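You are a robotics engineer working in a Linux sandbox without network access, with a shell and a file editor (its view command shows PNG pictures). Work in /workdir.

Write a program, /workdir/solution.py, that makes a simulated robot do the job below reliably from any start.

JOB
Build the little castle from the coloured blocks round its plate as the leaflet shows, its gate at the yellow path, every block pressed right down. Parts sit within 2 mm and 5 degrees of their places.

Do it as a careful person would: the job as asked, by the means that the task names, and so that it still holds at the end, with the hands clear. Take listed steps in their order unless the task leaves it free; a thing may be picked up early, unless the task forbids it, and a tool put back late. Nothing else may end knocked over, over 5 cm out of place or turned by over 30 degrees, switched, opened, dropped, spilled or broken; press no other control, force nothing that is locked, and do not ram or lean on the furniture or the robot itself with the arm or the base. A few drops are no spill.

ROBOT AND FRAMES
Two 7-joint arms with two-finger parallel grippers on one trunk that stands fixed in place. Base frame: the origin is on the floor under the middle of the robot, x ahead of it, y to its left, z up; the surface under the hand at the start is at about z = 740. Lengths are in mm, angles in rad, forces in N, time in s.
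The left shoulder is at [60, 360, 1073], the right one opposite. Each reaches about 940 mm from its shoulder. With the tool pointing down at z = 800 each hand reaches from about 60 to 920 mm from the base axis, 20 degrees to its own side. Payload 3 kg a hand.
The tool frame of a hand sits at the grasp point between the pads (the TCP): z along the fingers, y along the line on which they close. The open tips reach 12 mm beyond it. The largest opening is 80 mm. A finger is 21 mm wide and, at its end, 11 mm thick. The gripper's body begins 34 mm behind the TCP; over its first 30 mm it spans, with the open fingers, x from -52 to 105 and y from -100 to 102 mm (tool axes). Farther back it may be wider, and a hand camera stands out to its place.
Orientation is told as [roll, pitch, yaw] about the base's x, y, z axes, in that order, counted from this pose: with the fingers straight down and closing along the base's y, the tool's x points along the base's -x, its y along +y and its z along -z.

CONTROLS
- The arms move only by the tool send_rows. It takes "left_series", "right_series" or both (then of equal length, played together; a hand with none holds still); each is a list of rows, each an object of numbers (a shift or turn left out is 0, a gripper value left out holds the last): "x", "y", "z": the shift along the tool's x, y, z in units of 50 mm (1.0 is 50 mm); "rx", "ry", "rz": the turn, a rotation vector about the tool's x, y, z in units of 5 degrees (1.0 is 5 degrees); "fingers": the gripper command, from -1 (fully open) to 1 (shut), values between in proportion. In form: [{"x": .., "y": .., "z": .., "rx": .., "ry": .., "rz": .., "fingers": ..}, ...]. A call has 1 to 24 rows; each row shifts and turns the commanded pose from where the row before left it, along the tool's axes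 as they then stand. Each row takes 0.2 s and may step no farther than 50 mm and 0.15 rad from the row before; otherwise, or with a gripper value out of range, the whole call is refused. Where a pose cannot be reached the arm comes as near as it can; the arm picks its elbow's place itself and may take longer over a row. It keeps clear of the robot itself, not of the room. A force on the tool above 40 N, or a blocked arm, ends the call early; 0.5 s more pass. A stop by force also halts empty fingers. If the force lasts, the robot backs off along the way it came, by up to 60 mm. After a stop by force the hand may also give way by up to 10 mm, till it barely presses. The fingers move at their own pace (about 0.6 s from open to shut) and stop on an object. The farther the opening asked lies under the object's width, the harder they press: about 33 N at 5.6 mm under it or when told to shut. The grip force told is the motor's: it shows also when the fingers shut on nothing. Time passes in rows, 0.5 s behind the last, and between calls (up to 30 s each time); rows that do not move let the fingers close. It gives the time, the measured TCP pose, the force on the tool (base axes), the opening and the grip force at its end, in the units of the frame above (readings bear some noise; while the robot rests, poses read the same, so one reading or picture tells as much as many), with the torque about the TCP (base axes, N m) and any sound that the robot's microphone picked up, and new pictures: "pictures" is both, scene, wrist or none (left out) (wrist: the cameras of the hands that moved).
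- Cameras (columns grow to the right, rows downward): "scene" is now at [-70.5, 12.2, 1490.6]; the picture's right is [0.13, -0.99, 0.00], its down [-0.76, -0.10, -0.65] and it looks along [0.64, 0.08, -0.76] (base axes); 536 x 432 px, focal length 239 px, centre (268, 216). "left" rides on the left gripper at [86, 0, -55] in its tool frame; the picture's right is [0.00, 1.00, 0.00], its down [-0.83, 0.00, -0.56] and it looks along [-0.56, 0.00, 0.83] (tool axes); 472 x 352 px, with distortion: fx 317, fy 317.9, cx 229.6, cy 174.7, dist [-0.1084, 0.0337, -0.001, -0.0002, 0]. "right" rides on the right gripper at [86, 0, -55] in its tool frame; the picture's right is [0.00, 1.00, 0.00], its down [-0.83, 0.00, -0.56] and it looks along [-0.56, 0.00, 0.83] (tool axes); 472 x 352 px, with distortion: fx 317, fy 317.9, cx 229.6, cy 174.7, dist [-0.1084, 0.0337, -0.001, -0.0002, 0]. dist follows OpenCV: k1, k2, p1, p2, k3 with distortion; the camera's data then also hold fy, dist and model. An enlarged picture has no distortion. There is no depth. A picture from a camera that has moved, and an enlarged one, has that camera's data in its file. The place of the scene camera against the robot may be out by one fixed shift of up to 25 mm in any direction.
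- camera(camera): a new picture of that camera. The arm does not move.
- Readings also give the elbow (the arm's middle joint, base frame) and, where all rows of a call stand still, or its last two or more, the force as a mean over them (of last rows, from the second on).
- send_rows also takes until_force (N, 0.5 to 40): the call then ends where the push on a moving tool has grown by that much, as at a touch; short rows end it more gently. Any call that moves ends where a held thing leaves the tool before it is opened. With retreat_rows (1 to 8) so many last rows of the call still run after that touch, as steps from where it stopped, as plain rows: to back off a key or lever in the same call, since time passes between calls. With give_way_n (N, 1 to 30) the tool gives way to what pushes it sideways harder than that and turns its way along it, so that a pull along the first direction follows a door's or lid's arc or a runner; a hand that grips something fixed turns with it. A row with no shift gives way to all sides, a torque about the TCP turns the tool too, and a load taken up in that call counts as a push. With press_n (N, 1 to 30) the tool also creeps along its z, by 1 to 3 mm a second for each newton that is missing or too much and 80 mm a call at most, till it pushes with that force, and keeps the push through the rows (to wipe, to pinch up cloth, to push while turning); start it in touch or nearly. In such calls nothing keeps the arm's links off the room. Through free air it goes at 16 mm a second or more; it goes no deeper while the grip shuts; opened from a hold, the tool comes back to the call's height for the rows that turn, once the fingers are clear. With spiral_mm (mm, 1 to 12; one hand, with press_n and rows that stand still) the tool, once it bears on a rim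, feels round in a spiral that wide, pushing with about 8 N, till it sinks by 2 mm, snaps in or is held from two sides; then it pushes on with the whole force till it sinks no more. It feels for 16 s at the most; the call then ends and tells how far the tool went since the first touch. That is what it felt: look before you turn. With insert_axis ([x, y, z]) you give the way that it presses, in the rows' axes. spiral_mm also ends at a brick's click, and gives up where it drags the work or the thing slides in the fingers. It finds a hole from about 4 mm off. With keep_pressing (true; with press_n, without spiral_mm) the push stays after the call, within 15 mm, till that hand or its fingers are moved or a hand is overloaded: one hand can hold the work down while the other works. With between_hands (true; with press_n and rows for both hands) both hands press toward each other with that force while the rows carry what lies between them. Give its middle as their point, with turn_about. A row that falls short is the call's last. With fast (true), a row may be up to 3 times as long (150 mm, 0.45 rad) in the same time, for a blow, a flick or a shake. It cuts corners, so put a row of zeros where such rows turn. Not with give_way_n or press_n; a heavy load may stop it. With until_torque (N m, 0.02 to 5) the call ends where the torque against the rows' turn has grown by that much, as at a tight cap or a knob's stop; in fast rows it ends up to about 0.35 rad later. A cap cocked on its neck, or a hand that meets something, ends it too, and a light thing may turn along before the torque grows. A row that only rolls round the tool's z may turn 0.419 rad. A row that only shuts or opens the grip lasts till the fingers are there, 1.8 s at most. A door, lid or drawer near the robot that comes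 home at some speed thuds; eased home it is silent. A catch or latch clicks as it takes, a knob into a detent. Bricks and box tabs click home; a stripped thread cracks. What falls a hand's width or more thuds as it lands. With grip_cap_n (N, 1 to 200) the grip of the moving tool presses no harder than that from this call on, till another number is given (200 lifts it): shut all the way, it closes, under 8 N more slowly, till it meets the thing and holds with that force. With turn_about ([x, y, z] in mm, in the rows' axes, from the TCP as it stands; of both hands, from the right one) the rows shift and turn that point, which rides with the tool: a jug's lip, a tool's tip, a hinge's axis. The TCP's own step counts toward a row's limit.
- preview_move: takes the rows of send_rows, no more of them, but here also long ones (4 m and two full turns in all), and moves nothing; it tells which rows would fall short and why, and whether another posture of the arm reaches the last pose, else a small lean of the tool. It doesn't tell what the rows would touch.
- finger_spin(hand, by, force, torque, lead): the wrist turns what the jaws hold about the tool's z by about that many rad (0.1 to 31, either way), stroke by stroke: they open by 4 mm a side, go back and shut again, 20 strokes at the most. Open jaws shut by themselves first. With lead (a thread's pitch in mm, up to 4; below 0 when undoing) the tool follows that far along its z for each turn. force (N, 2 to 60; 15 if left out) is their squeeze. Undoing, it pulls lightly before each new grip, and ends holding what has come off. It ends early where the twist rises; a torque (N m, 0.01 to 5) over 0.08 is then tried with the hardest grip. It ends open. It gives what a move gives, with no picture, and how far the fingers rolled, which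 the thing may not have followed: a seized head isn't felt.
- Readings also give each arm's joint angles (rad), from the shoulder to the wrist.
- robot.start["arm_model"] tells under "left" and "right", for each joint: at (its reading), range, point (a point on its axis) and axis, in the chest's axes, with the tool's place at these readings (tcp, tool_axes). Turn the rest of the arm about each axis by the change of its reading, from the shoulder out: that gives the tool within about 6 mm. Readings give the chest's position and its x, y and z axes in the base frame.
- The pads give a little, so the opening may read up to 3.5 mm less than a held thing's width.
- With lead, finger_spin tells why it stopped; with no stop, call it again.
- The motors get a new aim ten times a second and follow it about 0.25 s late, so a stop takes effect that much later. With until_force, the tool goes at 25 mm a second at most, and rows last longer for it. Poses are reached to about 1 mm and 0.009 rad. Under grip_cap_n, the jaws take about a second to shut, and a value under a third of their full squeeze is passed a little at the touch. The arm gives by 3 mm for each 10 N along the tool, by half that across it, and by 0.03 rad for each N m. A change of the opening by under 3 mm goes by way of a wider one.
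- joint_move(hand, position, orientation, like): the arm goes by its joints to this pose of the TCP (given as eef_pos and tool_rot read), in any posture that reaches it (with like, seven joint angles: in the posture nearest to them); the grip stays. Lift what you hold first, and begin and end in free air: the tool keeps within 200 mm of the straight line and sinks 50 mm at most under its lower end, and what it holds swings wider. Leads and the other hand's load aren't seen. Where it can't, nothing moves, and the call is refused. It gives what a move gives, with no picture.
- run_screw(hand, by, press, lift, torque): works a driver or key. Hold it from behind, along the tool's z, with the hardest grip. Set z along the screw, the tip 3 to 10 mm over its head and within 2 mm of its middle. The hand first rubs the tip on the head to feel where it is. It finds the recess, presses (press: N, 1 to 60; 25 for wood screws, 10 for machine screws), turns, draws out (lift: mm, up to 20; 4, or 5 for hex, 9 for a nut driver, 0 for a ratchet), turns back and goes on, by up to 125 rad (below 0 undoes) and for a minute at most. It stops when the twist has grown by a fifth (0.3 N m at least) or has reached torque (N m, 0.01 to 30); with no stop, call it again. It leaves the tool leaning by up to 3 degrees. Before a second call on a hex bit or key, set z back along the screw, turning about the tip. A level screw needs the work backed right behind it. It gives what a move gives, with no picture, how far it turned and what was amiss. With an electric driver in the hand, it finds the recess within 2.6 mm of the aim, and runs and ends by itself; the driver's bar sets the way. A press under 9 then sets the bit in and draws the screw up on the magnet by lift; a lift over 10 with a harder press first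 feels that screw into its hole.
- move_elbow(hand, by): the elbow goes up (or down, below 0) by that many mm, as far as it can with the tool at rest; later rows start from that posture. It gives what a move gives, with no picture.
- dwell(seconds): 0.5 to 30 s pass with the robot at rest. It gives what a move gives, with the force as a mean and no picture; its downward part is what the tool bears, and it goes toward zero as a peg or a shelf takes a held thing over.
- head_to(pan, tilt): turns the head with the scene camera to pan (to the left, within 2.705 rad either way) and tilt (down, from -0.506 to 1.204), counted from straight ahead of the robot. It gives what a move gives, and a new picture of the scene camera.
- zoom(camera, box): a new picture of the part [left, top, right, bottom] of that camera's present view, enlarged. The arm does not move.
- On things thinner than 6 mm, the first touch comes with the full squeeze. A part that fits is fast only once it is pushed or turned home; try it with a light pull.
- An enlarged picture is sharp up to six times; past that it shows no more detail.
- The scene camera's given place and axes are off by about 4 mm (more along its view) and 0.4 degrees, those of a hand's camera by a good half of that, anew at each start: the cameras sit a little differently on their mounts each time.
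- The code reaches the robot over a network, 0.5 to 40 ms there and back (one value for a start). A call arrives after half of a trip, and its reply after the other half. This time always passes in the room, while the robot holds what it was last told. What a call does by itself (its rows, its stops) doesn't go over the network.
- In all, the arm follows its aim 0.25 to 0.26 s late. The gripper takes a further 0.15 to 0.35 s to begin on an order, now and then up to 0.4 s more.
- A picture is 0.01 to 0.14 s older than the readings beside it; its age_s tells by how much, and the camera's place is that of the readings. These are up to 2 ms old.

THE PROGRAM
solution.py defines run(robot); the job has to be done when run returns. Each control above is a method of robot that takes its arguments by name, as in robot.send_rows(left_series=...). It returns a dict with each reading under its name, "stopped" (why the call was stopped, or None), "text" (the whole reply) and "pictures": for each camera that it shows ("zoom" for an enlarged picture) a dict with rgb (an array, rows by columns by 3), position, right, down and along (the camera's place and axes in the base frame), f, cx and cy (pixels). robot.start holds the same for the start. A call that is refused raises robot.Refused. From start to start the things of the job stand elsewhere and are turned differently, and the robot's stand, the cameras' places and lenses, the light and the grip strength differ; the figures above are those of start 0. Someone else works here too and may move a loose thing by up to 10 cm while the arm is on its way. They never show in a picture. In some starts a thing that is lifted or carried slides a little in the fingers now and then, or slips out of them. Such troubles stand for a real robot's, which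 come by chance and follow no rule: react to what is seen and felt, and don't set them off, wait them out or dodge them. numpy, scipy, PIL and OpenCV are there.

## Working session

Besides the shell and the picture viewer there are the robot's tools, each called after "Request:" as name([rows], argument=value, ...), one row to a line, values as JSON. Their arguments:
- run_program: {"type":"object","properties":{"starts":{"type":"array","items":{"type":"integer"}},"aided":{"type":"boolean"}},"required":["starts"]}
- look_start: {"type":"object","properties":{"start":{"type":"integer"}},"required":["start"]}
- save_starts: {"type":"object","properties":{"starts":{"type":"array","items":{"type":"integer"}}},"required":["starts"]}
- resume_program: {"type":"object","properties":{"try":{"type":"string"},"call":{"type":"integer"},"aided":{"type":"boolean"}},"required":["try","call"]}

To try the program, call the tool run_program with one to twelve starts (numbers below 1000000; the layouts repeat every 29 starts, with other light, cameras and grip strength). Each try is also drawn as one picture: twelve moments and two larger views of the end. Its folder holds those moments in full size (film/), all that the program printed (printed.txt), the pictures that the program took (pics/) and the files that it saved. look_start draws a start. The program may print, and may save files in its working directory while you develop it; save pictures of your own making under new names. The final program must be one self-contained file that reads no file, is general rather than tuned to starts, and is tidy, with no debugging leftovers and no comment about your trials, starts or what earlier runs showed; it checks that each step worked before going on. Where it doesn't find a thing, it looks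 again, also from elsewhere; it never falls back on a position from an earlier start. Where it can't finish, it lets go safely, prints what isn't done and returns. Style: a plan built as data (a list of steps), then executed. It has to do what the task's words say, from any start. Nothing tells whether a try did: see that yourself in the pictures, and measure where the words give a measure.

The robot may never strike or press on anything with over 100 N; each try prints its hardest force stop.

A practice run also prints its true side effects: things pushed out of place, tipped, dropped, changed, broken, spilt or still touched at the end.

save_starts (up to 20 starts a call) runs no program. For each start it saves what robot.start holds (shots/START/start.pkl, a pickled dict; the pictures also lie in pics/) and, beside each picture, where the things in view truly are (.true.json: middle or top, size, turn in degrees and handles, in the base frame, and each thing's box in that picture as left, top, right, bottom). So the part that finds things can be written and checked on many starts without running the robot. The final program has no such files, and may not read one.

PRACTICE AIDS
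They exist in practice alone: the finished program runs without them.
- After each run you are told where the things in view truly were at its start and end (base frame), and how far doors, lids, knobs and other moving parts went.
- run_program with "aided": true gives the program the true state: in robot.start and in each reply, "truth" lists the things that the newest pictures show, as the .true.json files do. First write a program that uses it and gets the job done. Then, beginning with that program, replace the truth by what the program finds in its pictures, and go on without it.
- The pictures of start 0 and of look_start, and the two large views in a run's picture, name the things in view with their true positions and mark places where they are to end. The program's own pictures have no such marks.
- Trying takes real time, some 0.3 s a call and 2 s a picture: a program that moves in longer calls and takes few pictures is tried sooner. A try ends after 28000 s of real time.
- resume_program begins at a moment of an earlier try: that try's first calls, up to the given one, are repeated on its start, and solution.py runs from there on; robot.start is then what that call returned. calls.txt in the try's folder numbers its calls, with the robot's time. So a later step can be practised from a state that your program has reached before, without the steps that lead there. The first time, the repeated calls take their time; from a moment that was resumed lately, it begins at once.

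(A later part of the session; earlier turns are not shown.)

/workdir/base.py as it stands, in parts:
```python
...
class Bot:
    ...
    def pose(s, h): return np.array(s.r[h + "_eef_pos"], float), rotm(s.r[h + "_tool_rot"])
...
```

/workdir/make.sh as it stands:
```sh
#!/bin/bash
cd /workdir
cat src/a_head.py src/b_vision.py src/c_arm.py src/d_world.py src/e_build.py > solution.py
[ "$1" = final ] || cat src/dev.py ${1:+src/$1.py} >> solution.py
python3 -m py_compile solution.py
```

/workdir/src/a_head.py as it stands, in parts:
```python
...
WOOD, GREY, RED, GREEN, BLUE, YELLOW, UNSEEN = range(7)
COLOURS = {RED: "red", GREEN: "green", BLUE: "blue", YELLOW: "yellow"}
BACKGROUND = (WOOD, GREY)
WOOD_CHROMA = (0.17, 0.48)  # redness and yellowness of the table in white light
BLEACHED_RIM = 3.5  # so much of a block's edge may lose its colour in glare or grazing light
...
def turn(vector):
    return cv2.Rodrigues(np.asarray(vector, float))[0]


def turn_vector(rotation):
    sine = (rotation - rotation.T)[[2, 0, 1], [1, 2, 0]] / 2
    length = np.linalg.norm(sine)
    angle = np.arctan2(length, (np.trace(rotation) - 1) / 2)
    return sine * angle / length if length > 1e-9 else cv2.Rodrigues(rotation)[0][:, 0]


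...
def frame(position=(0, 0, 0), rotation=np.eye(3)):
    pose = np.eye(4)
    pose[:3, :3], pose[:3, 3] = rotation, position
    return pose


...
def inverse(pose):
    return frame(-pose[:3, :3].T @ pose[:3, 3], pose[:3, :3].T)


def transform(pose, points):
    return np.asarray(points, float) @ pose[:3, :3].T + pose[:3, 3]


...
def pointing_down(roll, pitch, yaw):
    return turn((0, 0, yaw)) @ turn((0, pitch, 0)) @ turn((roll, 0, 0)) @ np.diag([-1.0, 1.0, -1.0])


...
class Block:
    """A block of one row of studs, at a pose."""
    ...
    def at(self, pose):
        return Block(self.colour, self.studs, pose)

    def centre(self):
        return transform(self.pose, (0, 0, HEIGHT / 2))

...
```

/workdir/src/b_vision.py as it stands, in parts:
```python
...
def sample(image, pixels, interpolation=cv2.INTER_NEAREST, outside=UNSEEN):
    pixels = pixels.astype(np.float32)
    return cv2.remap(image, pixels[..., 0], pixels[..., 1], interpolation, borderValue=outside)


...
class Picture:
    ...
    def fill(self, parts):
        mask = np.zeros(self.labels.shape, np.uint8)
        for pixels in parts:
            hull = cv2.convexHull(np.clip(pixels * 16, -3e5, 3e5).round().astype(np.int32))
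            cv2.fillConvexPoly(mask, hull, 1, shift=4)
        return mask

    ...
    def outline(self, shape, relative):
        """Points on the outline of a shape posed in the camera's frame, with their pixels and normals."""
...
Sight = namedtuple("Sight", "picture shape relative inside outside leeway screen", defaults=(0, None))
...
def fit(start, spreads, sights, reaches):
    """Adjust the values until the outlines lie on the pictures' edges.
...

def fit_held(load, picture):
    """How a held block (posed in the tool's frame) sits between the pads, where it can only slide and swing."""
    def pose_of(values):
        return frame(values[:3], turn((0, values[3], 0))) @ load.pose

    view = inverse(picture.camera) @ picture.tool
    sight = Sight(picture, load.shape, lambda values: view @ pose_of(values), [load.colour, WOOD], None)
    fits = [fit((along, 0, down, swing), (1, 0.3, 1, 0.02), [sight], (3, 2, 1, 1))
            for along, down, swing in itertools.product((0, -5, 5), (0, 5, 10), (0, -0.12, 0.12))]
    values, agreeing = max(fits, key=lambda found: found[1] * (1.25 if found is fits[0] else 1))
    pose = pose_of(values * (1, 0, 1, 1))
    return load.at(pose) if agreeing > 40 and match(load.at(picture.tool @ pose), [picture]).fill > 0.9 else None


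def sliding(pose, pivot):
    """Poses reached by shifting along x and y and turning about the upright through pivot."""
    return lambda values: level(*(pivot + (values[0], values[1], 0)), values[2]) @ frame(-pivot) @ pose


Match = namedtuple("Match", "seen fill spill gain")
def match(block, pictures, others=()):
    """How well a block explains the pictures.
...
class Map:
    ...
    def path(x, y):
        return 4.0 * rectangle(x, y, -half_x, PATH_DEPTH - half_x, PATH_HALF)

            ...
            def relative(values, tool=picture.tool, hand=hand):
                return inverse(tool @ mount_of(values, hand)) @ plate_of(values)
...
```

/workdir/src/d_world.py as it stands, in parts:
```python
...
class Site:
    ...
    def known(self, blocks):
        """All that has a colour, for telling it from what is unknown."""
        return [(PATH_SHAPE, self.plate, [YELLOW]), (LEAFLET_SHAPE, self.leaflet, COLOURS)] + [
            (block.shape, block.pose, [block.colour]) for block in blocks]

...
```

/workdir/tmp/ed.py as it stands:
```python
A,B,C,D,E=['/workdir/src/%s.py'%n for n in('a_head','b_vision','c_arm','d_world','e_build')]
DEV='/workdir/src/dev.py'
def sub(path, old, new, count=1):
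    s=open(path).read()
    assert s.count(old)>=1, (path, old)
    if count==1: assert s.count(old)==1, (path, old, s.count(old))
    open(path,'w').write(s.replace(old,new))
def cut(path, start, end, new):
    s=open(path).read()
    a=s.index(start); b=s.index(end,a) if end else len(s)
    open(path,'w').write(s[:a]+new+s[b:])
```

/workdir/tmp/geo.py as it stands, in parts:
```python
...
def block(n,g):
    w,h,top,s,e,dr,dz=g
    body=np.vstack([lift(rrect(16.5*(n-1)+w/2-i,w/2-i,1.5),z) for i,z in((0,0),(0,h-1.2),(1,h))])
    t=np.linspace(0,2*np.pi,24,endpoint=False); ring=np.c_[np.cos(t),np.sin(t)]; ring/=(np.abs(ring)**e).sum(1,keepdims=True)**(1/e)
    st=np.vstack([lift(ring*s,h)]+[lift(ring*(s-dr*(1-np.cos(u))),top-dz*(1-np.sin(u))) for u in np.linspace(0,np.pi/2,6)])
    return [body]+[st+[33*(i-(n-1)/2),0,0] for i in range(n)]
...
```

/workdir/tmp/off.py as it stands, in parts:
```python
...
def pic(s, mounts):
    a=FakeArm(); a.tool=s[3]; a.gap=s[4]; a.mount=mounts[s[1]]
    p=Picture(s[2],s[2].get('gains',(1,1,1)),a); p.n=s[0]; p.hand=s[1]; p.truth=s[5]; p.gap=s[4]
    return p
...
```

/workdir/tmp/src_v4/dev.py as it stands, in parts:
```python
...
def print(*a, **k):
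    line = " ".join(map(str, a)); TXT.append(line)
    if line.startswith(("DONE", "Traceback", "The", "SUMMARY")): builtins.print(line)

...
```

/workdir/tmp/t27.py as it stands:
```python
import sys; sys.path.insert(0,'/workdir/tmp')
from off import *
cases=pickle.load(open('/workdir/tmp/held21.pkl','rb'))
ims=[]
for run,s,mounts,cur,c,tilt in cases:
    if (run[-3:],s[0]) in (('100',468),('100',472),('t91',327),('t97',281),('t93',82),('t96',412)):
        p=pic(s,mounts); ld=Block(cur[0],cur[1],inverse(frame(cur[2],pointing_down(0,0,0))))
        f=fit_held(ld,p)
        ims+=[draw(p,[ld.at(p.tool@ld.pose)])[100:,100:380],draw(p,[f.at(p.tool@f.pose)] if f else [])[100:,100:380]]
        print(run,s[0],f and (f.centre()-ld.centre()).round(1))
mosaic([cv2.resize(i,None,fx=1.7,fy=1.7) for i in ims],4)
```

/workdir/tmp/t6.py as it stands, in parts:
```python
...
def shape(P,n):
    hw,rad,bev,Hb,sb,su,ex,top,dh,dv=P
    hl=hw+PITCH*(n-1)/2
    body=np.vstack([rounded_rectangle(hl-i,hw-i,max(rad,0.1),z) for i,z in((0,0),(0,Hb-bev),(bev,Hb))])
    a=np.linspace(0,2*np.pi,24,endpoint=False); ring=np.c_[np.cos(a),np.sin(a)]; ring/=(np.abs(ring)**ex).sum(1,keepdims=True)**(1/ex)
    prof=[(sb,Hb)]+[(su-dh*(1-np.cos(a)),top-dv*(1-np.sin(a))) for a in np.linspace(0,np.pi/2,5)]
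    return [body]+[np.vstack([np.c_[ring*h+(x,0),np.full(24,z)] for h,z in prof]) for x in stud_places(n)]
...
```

View /workdir/tmp/m.png

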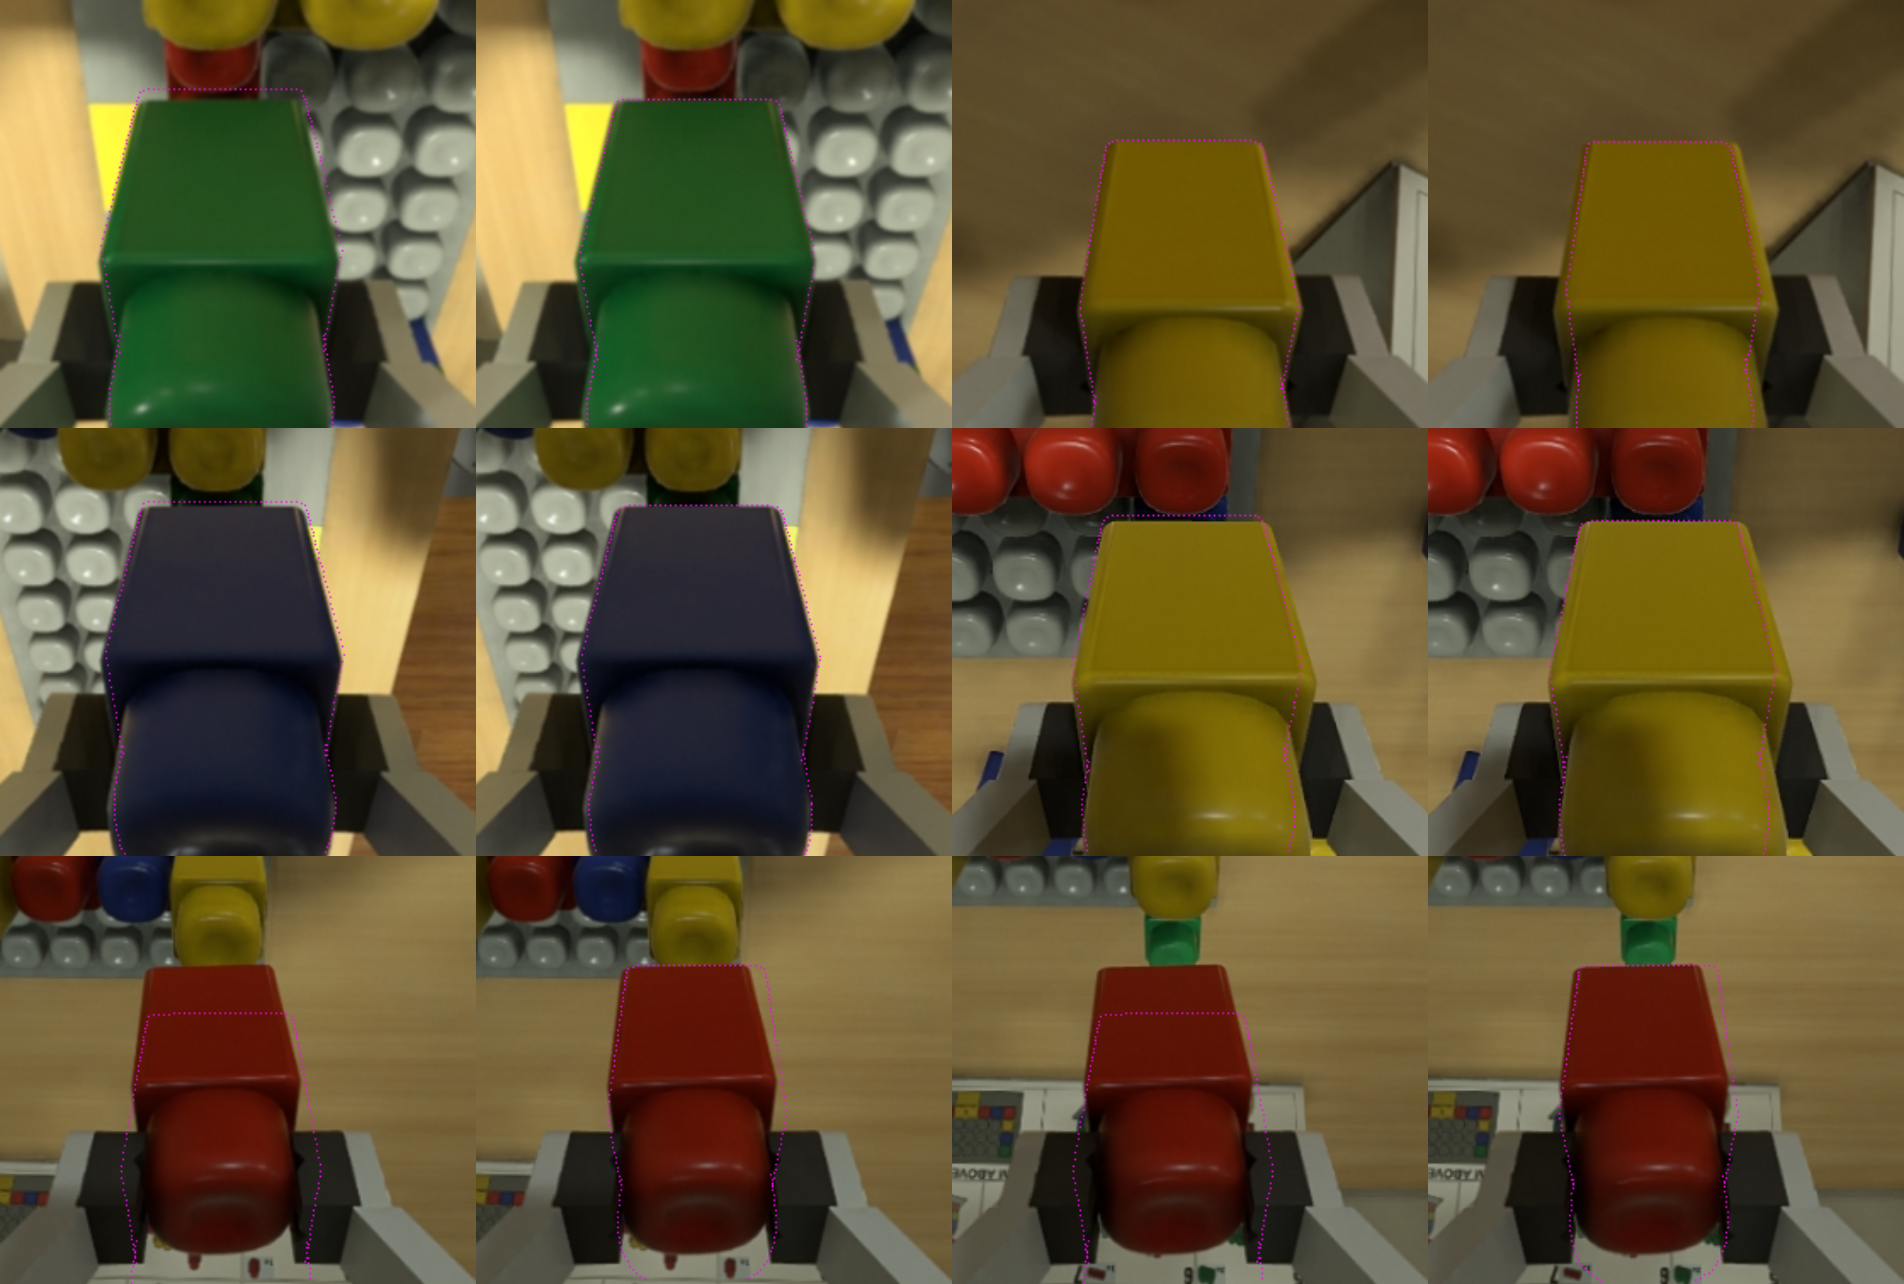

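```bash
cd /workdir; cat > tmp/t28.py <<'E'
import sys; sys.path.insert(0,'/workdir/tmp')
from off import *
np.set_printoptions(precision=2,suppress=True,linewidth=220)
cases=pickle.load(open('/workdir/tmp/held21.pkl','rb'))
part=int(sys.argv[1])
rng=np.random.default_rng(part)
out=[]
for run,s,mounts,cur,c,tilt in cases[part::2]:
    p=pic(s,mounts); nominal=Block(cur[0],cur[1],inverse(frame(cur[2],pointing_down(0,0,0))))
    if c is None:
        c=nominal.centre()+((0,0,21) if s[4]<29 else 0)
    for pert in (0,1):
        load=nominal
        if pert and s[4]>29:
            load=nominal.at(frame((rng.uniform(-7,7),0,-rng.uniform(0,14)),turn((0,rng.uniform(-.15,.15),0)))@nominal.pose)
        def pose_of(values): return frame(values[:3], turn((0, values[3], 0))) @ load.pose
        view = inverse(p.camera) @ p.tool
        sight = Sight(p, load.shape, lambda values: view @ pose_of(values), [load.colour, WOOD], None)
        cand=[]
        for along, down, swing in itertools.product((0, -5, 5), (0, 6, 12, 18), (0, -0.12, 0.12)):
            v,n=fit((along, 0, down, swing), (1, 0.5, 1, 0.02), [sight], (3, 2, 1, 1))
            _,px,nr=p.outline(load.shape,view@pose_of(v))
            lab=sample(p.labels,px[:,None]+nr[:,None]*np.array([-4,-2.5,2.5,4])[:,None])
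            own=(lab==load.colour)
            e=load.at(pose_of(v*(1,0,1,1)))
            cand.append([n,*own.sum(0),(own[:,1]&~own[:,2]).sum(),(own[:,0]&~own[:,3]).sum(),len(px),*(e.centre()-c),turn_vector(e.pose[:3,:3]@nominal.pose[:3,:3].T)[1],*transform(e.pose,(0,0,0))-(c+(0,0,29))])
        out.append((run,s[0],cur[:2],pert,np.array(cand)))
pickle.dump(out,open(f'/workdir/tmp/cand{part}.pkl','wb'))
E
export OMP_NUM_THREADS=1 OPENBLAS_NUM_THREADS=1; time (python3 tmp/t28.py 0 & python3 tmp/t28.py 1; wait)
cat > tmp/t29.py <<'E'
import pickle,numpy as np
np.set_printoptions(precision=2,suppress=True,linewidth=220)
out=sum((pickle.load(open(f'/workdir/tmp/cand{k}.pkl','rb')) for k in (0,1)),[])
rules={'old':lambda c:c[:,0],'leak':lambda c:c[:,0]-c[:,3],'leak.5':lambda c:c[:,0]-0.5*c[:,3],'bound':lambda c:c[:,0]+c[:,5],'bound4':lambda c:c[:,0]+c[:,6],'bonly':lambda c:c[:,5],'b2':lambda c:c[:,0]+2*c[:,5]}
for name,f in rules.items():
  for bonus in (1.0,1.1,1.25):
    line=f'{name:7s}{bonus:5.2f}'
    for pert in (0,1):
        E=[]
        for run,n,k,p,c in out:
            if p!=pert: continue
            s=f(c).copy(); s[0]+=abs(s[0])*(bonus-1); b=c[s.argmax()]; E.append([b[12],b[14],np.degrees(b[11])])
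        E=np.abs(E); line+=f' | p90 {np.percentile(E,90,axis=0)} max {E.max(0)} x>2 {(E[:,0]>2).sum()} x>3 {(E[:,0]>3).sum()} z>4 {(E[:,1]>4).sum()}'
    print(line)
E
python3 tmp/t29.py
```

```text
old     1.00 | p90 [2.68 4.29 5.15] max [59.09 17.92 10.68] x>2 31 x>3 21 z>4 24 | p90 [2.46 3.59 4.35] max [52.   16.55 13.94] x>2 29 x>3 19 z>4 22
old     1.10 | p90 [1.73 3.54 1.84] max [59.09 17.92 10.68] x>2 20 x>3 17 z>4 20 | p90 [2.46 3.6  4.54] max [52.   16.55 13.94] x>2 29 x>3 19 z>4 22
old     1.25 | p90 [1.59 2.43 1.16] max [59.09 17.92 10.68] x>2 16 x>3 12 z>4 15 | p90 [2.46 3.34 5.  ] max [52.   16.55 13.94] x>2 30 x>3 18 z>4 21
leak    1.00 | p90 [1.81 1.32 5.42] max [59.09 16.06  8.84] x>2 17 x>3 13 z>4 4 | p90 [1.93 1.71 3.28] max [52.   12.98 13.94] x>2 21 x>3 16 z>4 13
leak    1.10 | p90 [1.72 1.22 2.49] max [59.09  6.04  8.65] x>2 17 x>3 14 z>4 3 | p90 [1.94 1.71 3.78] max [52.   12.98 13.94] x>2 22 x>3 16 z>4 13
leak    1.25 | p90 [1.65 1.22 1.14] max [59.58  6.04  8.65] x>2 17 x>3 14 z>4 3 | p90 [2.14 1.71 4.37] max [52.   14.97 13.94] x>2 24 x>3 16 z>4 13
leak.5  1.00 | p90 [1.91 1.34 5.55] max [59.09 16.06  9.19] x>2 20 x>3 13 z>4 5 | p90 [1.93 1.73 3.28] max [52.   16.55 13.94] x>2 21 x>3 15 z>4 15
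leak.5  1.10 | p90 [1.52 1.31 2.39] max [59.09 16.06  9.19] x>2 17 x>3 13 z>4 5 | p90 [1.94 1.73 3.82] max [52.   16.55 13.94] x>2 22 x>3 15 z>4 15
leak.5  1.25 | p90 [1.52 1.31 1.65] max [59.09 16.06  9.19] x>2 17 x>3 13 z>4 5 | p90 [2.05 1.73 4.54] max [52.   16.55 13.94] x>2 24 x>3 15 z>4 15
bound   1.00 | p90 [1.78 1.57 5.46] max [59.09 18.48 10.68] x>2 15 x>3 9 z>4 13 | p90 [1.78 1.48 2.75] max [52.   16.55 13.94] x>2 21 x>3 13 z>4 13
bound   1.10 | p90 [1.59 1.34 1.9 ] max [59.09 18.48 10.68] x>2 14 x>3 9 z>4 12 | p90 [2.03 1.59 3.86] max [52.   16.55 13.94] x>2 24 x>3 13 z>4 13
bound   1.25 | p90 [1.66 1.36 1.43] max [59.09 18.48 10.68] x>2 14 x>3 9 z>4 12 | p90 [2.05 1.59 4.53] max [52.   16.55 13.94] x>2 26 x>3 13 z>4 13
bound4  1.00 | p90 [1.79 1.55 5.42] max [59.09 17.92 10.68] x>2 17 x>3 10 z>4 12 | p90 [1.88 1.61 3.3 ] max [52.   15.29 14.42] x>2 20 x>3 14 z>4 12
bound4  1.10 | p90 [1.52 1.34 1.9 ] max [59.09 17.92 10.68] x>2 14 x>3 10 z>4 12 | p90 [1.89 1.58 4.1 ] max [52.   15.29 13.94] x>2 21 x>3 14 z>4 12
bound4  1.25 | p90 [1.52 1.34 1.65] max [59.09 17.92 10.68] x>2 13 x>3 10 z>4 12 | p90 [2.17 1.63 4.37] max [52.   15.29 13.94] x>2 24 x>3 15 z>4 13
bonly   1.00 | p90 [1.79 1.67 5.61] max [59.09 17.14  9.19] x>2 15 x>3 11 z>4 13 | p90 [2.14 1.75 3.77] max [59.21 16.55 13.27] x>2 26 x>3 15 z>4 11
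bonly   1.10 | p90 [1.65 1.32 1.9 ] max [59.09 17.14  9.19] x>2 14 x>3 11 z>4 12 | p90 [2.41 1.85 4.57] max [59.21 16.55 13.27] x>2 31 x>3 15 z>4 11
bonly   1.25 | p90 [1.59 1.32 1.28] max [59.09 17.14  9.19] x>2 14 x>3 11 z>4 12 | p90 [2.41 1.85 5.15] max [59.21 16.55 13.27] x>2 31 x>3 16 z>4 12
b2      1.00 | p90 [1.79 1.67 5.91] max [59.09 18.48 10.68] x>2 15 x>3 9 z>4 14 | p90 [1.74 1.72 2.9 ] max [59.21 16.55 13.94] x>2 21 x>3 13 z>4 12
b2      1.10 | p90 [1.66 1.34 1.9 ] max [59.09 18.48 10.68] x>2 14 x>3 9 z>4 13 | p90 [2.02 1.63 3.4 ] max [59.21 16.55 13.94] x>2 23 x>3 13 z>4 12
b2      1.25 | p90 [1.59 1.34 1.65] max [59.09 18.48 10.68] x>2 14 x>3 9 z>4 13 | p90 [2.02 1.63 4.37] max [59.21 16.55 13.94] x>2 24 x>3 13 z>4 12
real	4m1.237s
user	7m15.095s
sys	0m1.033s
```

```bash
cd /workdir; cat > tmp/t30.py <<'E'
import pickle,numpy as np
np.set_printoptions(precision=1,suppress=True,linewidth=220)
out=sum((pickle.load(open(f'/workdir/tmp/cand{k}.pkl','rb')) for k in (0,1)),[])
for run,n,k,p,c in sorted(out,key=lambda o:o[:2]):
    s=c[:,0]-c[:,3]+c[:,5]; s[0]+=abs(s[0])*0.1; b=c[s.argmax()]
    good=c[np.abs(c[:,[12,14]]).sum(1).argmin()]
    if abs(b[12])>2.5 or abs(b[14])>4: print(run[9:],n,k,p,'best',b[[0,2,3,5,7]],b[[12,14]],'%.1f'%np.degrees(b[11]),'good',good[[0,2,3,5,7]],good[[12,14]])
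E
python3 tmp/t30.py
```

```text
100 375 (4, 2) 1 best [ 56. 106.  81.  25. 118.] [-21.1 -13. ] 5.2 good [ 14. 138. 125.  13. 150.] [-9.6 -0.2]
101 139 (2, 3) 0 best [ 70. 114.  87.  27. 177.] [-12.7  -6. ] 5.9 good [ 17. 128. 107.  21. 189.] [-7.5 -2.3]
101 197 (2, 3) 0 best [ 53. 124.  87.  37. 171.] [-13.4  -3.6] 8.2 good [ 24. 110.  87.  26. 188.] [-6.6  0.2]
101 197 (2, 3) 1 best [ 63. 109.  81.  28. 163.] [-18.3 -10.4] -5.2 good [ 24. 153. 116.  41. 197.] [-10.1   1.3]
101 467 (4, 2) 1 best [ 62. 101.  29.  72. 163.] [ 0.5 -6.5] -0.3 good [ 40. 137.  84.  56. 165.] [-2.5  0.7]
102 188 (2, 3) 0 best [ 53. 152. 131.  22. 161.] [-25.7  -2.5] -8.5 good [ 12. 144. 125.  19. 191.] [-5.   0.1]
102 216 (2, 3) 0 best [ 43. 143. 111.  43. 198.] [-1.8  5.5] 7.9 good [ 33. 138. 109.  34. 196.] [-2.1  3.5]
102 216 (2, 3) 1 best [ 63. 131. 116.  18. 157.] [-22.3 -11.4] -13.9 good [ 22. 148. 136.  14. 168.] [-15.2  -0.4]
102 416 (3, 2) 0 best [ 21.  36.  11.  25. 174.] [16.3  1.5] 6.4 good [ 34.  90.  55.  35. 158.] [0.5 2.8]
102 416 (3, 2) 1 best [ 30.  32.   5.  27. 172.] [15.7  0.7] 3.2 good [ 30.  79.  50.  29. 160.] [1.6 1.5]
103 124 (2, 3) 0 best [ 37. 133.  99.  34. 169.] [-15.3  -2.5] 6.9 good [ 26. 139. 118.  22. 188.] [-8.2 -0.4]
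103 124 (2, 3) 1 best [ 59. 114.  81.  35. 163.] [-19.1 -10.6] -6.3 good [ 23. 136. 117.  20. 188.] [-7.9  0. ]
103 283 (3, 2) 0 best [ 31. 124.  98.  26. 142.] [-22.7  -6.8] -5.9 good [ 16. 132. 116.  16. 160.] [-9.5 -3.9]
103 283 (3, 2) 1 best [ 42. 113.  91.  22. 135.] [-25.4  -8.8] -6.9 good [ 12. 142. 124.  18. 166.] [-8.4  1.2]
91 171 (2, 3) 0 best [ 69. 124. 109.  15. 169.] [-14.3  -3.6] 7.9 good [ 21. 137. 119.  18. 191.] [-5.7  0.2]
91 171 (2, 3) 1 best [ 55. 199.  96. 106. 214.] [-5.9 -2.7] -6.2 good [ 32. 145. 112.  41. 205.] [-3.2 -0.1]
93 82 (5, 1) 0 best [ 76. 131.  24. 107. 149.] [-2.6  2.4] -6.3 good [ 38. 107.  22.  85. 152.] [-0.5  3.2]
93 211 (2, 3) 0 best [ 61. 208. 175.  36. 215.] [-2.7 16.1] 8.8 good [ 27. 174. 154.  20. 195.] [-5.6  4.1]
93 211 (2, 3) 1 best [ 34. 145. 113.  32. 172.] [-12.   -2.6] 11.0 good [ 26. 140. 119.  21. 190.] [-3.8 -1.8]
94 172 (2, 3) 0 best [ 44. 135.  93.  42. 173.] [-13.6  -2.4] 8.6 good [ 23. 147. 128.  20. 193.] [-8.5  0.6]
94 172 (2, 3) 1 best [ 85. 200.  89. 111. 221.] [-2.8 -1.4] -2.2 good [ 46. 133. 103.  33. 209.] [-0.6 -1.7]
94 477 (5, 2) 1 best [ 66. 133.  31. 108. 163.] [-3.5  1.6] -6.5 good [ 66. 133.  31. 108. 163.] [-3.5  1.6]
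96 143 (2, 3) 0 best [ 53. 133. 107.  26. 158.] [-21.4  -1.7] -2.1 good [ 42. 126. 105.  29. 195.] [-1.6  0.4]
96 143 (2, 3) 1 best [ 46. 126.  70.  56. 204.] [-4.6 -5.7] -3.0 good [ 43. 124. 107.  25. 194.] [-0.8  1.4]
96 151 (2, 3) 1 best [ 45. 102.  81.  23. 157.] [-16.9  -7. ] 2.7 good [ 44. 182. 139.  44. 207.] [-6.9 -0.2]
96 383 (4, 2) 1 best [  8.  20.   3.  17. 174.] [19.8 -2.2] 7.6 good [  8.  52.  33.  20. 187.] [17.2  1.3]
97 96 (4, 3) 0 best [ 35. 129.  68.  61. 223.] [11.6  3.3] -5.9 good [ 35. 131.  74.  57. 224.] [10.5  3.2]
97 96 (4, 3) 1 best [ 33. 129.  61.  68. 219.] [ 7.9 -0.2] -11.0 good [ 33. 129.  61.  68. 219.] [ 7.9 -0.2]
97 393 (2, 4) 0 best [ 42. 143. 115.  28. 153.] [-59.1   1.6] 7.2 good [ 32. 143. 137.   6. 176.] [-46.4   2.2]
97 393 (2, 4) 1 best [ 58. 113.  97.  17. 153.] [-52.  -10.1] 7.0 good [ 13. 140. 121.  21. 161.] [-52.8   2.6]
99 138 (2, 3) 0 best [ 33. 139. 107.  32. 165.] [-15.   -3.6] 7.3 good [ 27. 135. 122.  13. 188.] [-4.4 -1.9]
99 138 (2, 3) 1 best [ 48. 144.  98.  46. 171.] [-13.   -4.2] 6.2 good [ 33. 151. 131.  20. 172.] [-12.9   0.3]
```

```bash
cd /workdir; python3 - <<'E'
import sys; sys.path.insert(0,'/workdir/tmp')
from ed import *
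sub('/workdir/tmp/t28.py',"    if c is None:\n","""    if c is not None and np.abs(cur[2][:2]).max()>1:
        o=np.abs(cur[2][:2]).max()
        nominal=min((Block(cur[0],cur[1],inverse(frame((x,0,36),pointing_down(0,0,0)))) for x in (o,-o)),key=lambda b:np.linalg.norm(b.centre()-c))
    if c is None:
""")
E
export OMP_NUM_THREADS=1 OPENBLAS_NUM_THREADS=1; time (python3 tmp/t28.py 0 & python3 tmp/t28.py 1; wait); sed -i "s/'b2':.*/'both':lambda c:c[:,0]-c[:,3]+c[:,5]}/; s/(1.0,1.1,1.25)/(1.0,1.25)/" tmp/t29.py; python3 tmp/t29.py; python3 tmp/t30.py
```

```text
old     1.00 | p90 [1.91 1.51 4.35] max [7.26 7.8  7.43] x>2 20 x>3 9 z>4 9 | p90 [1.62 1.47 3.46] max [10.67 10.33  7.95] x>2 13 x>3 6 z>4 8
old     1.25 | p90 [1.03 0.97 0.78] max [4.13 7.8  5.56] x>2 4 x>3 1 z>4 1 | p90 [1.65 1.48 4.28] max [6.45 8.02 7.95] x>2 14 x>3 5 z>4 7
leak    1.00 | p90 [1.42 1.01 3.4 ] max [2.48 3.54 6.84] x>2 4 x>3 0 z>4 0 | p90 [1.35 1.22 2.74] max [5.1  6.46 7.03] x>2 5 x>3 2 z>4 2
leak    1.25 | p90 [1.04 0.95 0.79] max [2.48 3.54 6.37] x>2 4 x>3 0 z>4 0 | p90 [1.5  1.32 3.78] max [5.1  6.46 7.59] x>2 8 x>3 2 z>4 2
leak.5  1.00 | p90 [1.48 1.05 3.37] max [2.48 3.54 6.84] x>2 7 x>3 0 z>4 0 | p90 [1.42 1.22 2.74] max [5.1  6.46 7.03] x>2 5 x>3 2 z>4 3
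leak.5  1.25 | p90 [1.03 0.96 0.79] max [2.48 3.54 6.19] x>2 4 x>3 0 z>4 0 | p90 [1.53 1.32 3.78] max [5.1  6.46 7.59] x>2 8 x>3 2 z>4 3
bound   1.00 | p90 [1.44 1.08 3.61] max [2.48 4.13 7.22] x>2 5 x>3 0 z>4 1 | p90 [1.32 1.16 2.45] max [3.35 5.96 5.52] x>2 5 x>3 1 z>4 2
bound   1.25 | p90 [1.04 0.95 0.78] max [2.79 3.8  6.04] x>2 5 x>3 0 z>4 0 | p90 [1.51 1.23 3.83] max [3.35 5.96 7.59] x>2 10 x>3 1 z>4 2
bound4  1.00 | p90 [1.51 1.   3.64] max [2.48 3.11 6.73] x>2 7 x>3 0 z>4 0 | p90 [1.41 1.17 2.75] max [3.26 5.96 6.66] x>2 6 x>3 1 z>4 2
bound4  1.25 | p90 [1.03 0.89 0.78] max [2.12 3.28 6.19] x>2 3 x>3 0 z>4 0 | p90 [1.58 1.27 3.87] max [3.33 5.96 7.59] x>2 10 x>3 2 z>4 2
bonly   1.00 | p90 [1.52 1.12 4.23] max [2.48 4.13 7.34] x>2 5 x>3 0 z>4 1 | p90 [1.51 1.37 2.94] max [3.6  5.96 7.99] x>2 10 x>3 3 z>4 1
bonly   1.25 | p90 [1.04 0.95 0.8 ] max [2.48 2.34 6.19] x>2 4 x>3 0 z>4 0 | p90 [1.65 1.45 4.31] max [4.02 5.96 7.99] x>2 15 x>3 4 z>4 2
both    1.00 | p90 [1.44 0.98 3.29] max [2.48 4.13 7.22] x>2 3 x>3 0 z>4 1 | p90 [1.34 1.23 2.58] max [3.47 6.46 6.53] x>2 7 x>3 1 z>4 1
both    1.25 | p90 [1.04 0.92 0.8 ] max [2.48 2.34 6.37] x>2 4 x>3 0 z>4 0 | p90 [1.53 1.27 3.82] max [3.47 6.46 6.54] x>2 10 x>3 1 z>4 1
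101 467 (4, 2) 1 best [ 62. 101.  29.  72. 163.] [ 0.5 -6.5] -0.3 good [ 40. 137.  84.  56. 165.] [-2.5  0.7]
94 477 (5, 2) 1 best [ 66. 133.  31. 108. 163.] [-3.5  1.6] -6.5 good [ 66. 133.  31. 108. 163.] [-3.5  1.6]
real	3m24.892s
user	6m20.574s
sys	0m5.896s
```

```bash
cd /workdir; cat > tmp/e3.py <<'E'
import sys; sys.path.insert(0,'/workdir/tmp')
from ed import *
cut(B,'def fit_held(','\n\ndef sliding','''def fit_held(load, picture):
    """How a held block (posed in the tool's frame) sits between the pads, where it can only slide and swing.

    None if it isn't there.
    """
    def pose_of(values):
        return frame(values[:3], turn((0, values[3], 0))) @ load.pose

    view = inverse(picture.camera) @ picture.tool
    sight = Sight(picture, load.shape, lambda values: view @ pose_of(values), [load.colour, WOOD], None)
    best = (LEAST_OUTLINE, load.pose)
    for along, down, swing in itertools.product((0, -5, 5), (0, 6, 12, 18), (0, -0.12, 0.12)):
        values, agreeing = fit((along, 0, down, swing), (1, 0.5, 1, 0.02), [sight], (3, 2, 1, 1))
        _, pixels, normals = picture.outline(load.shape, sight.relative(values))
        within, beyond = sample(picture.labels, np.array([pixels - 4 * normals, pixels + 4 * normals])) == load.colour
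        merit = (agreeing + (within & ~beyond).sum()) * (1.25 if along == down == swing == 0 else 1)
        best = max(best, (merit, pose_of(values * (1, 0, 1, 1))), key=lambda pair: pair[0])
    return load.at(best[1]) if match(load.at(picture.tool @ best[1]), [picture]).fill > 0.9 else None
''')
sub(B,'best = (LEAST_OUTLINE, load.pose)','best = (70, load.pose)  # with less of an outline than this, it is taken to sit as before')
sub(D,'''            (block.shape, block.pose, [block.colour]) for block in blocks]''','''            (block.shape, block.pose, GUISES[block.colour]) for block in blocks]''')
sub(A,'BACKGROUND = (WOOD, GREY)\n','''GUISES = {RED: [RED], GREEN: [GREEN, YELLOW], BLUE: [BLUE], YELLOW: [YELLOW]}  # in the table's warm glow
BACKGROUND = (WOOD, GREY)
''')
E
python3 tmp/e3.py; ./make.sh; python3 - <<'E'
import pickle,numpy as np
out=sum((pickle.load(open(f'/workdir/tmp/cand{k}.pkl','rb')) for k in (0,1)),[])
for p_ in (0,1): print(np.percentile([ (c[:,0]+c[:,6]).max() for run,n,k,p,c in out if p==p_],[0,1,5,50]))
E
grep -n "def outline" -A22 src/b_vision.py | tail -8
```

```text
[176.   181.95 192.95 251.5 ]
[169.   179.95 192.95 252.  ]
89-        points, normals = np.vstack(points), np.vstack(normals)
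90-        pixels = self.pixels(transform(relative, points))
91-        if len(points):
92-            free = sample(self.fill(parts), (pixels + 2.5 * normals)[None])[0] == 0
93-            points, pixels, normals = points[free], pixels[free], normals[free]
94-        return points, pixels, normals
95-
96-    def edges(self, pixels, normals, inside, outside, reach, rim):
```

```bash
cd /workdir; cat > tmp/e4.py <<'E'
import sys; sys.path.insert(0,'/workdir/tmp')
from ed import *
sub(B,'''    pixels = pixels.astype(np.float32)
    return cv2.remap''','''    if not pixels.size:
        return np.zeros(pixels.shape[:-1] + image.shape[2:], image.dtype)
    pixels = pixels.astype(np.float32)
    return cv2.remap''')
sub(B,'''        if len(points):
            free = sample(self.fill(parts), (pixels + 2.5 * normals)[None])[0] == 0
            points, pixels, normals = points[free], pixels[free], normals[free]
        return points, pixels, normals
''','''        free = sample(self.fill(parts), (pixels + 2.5 * normals)[None])[0] == 0
        return points[free], pixels[free], normals[free]
''')
E
python3 tmp/e4.py; ./make.sh; timeout 300 python3 tmp/t27.py
```

```text
021_start91 327 [-2.2  0.   0.1]
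021_start93 82 [-2.   0.   2.3]
021_start96 412 [-0.4  0.  -0.9]
021_start97 281 [-0.7  0.  -2.2]
021_start100 468 [-1.7  0.  21. ]
021_start100 472 [-1.6  0.  20.9]
```

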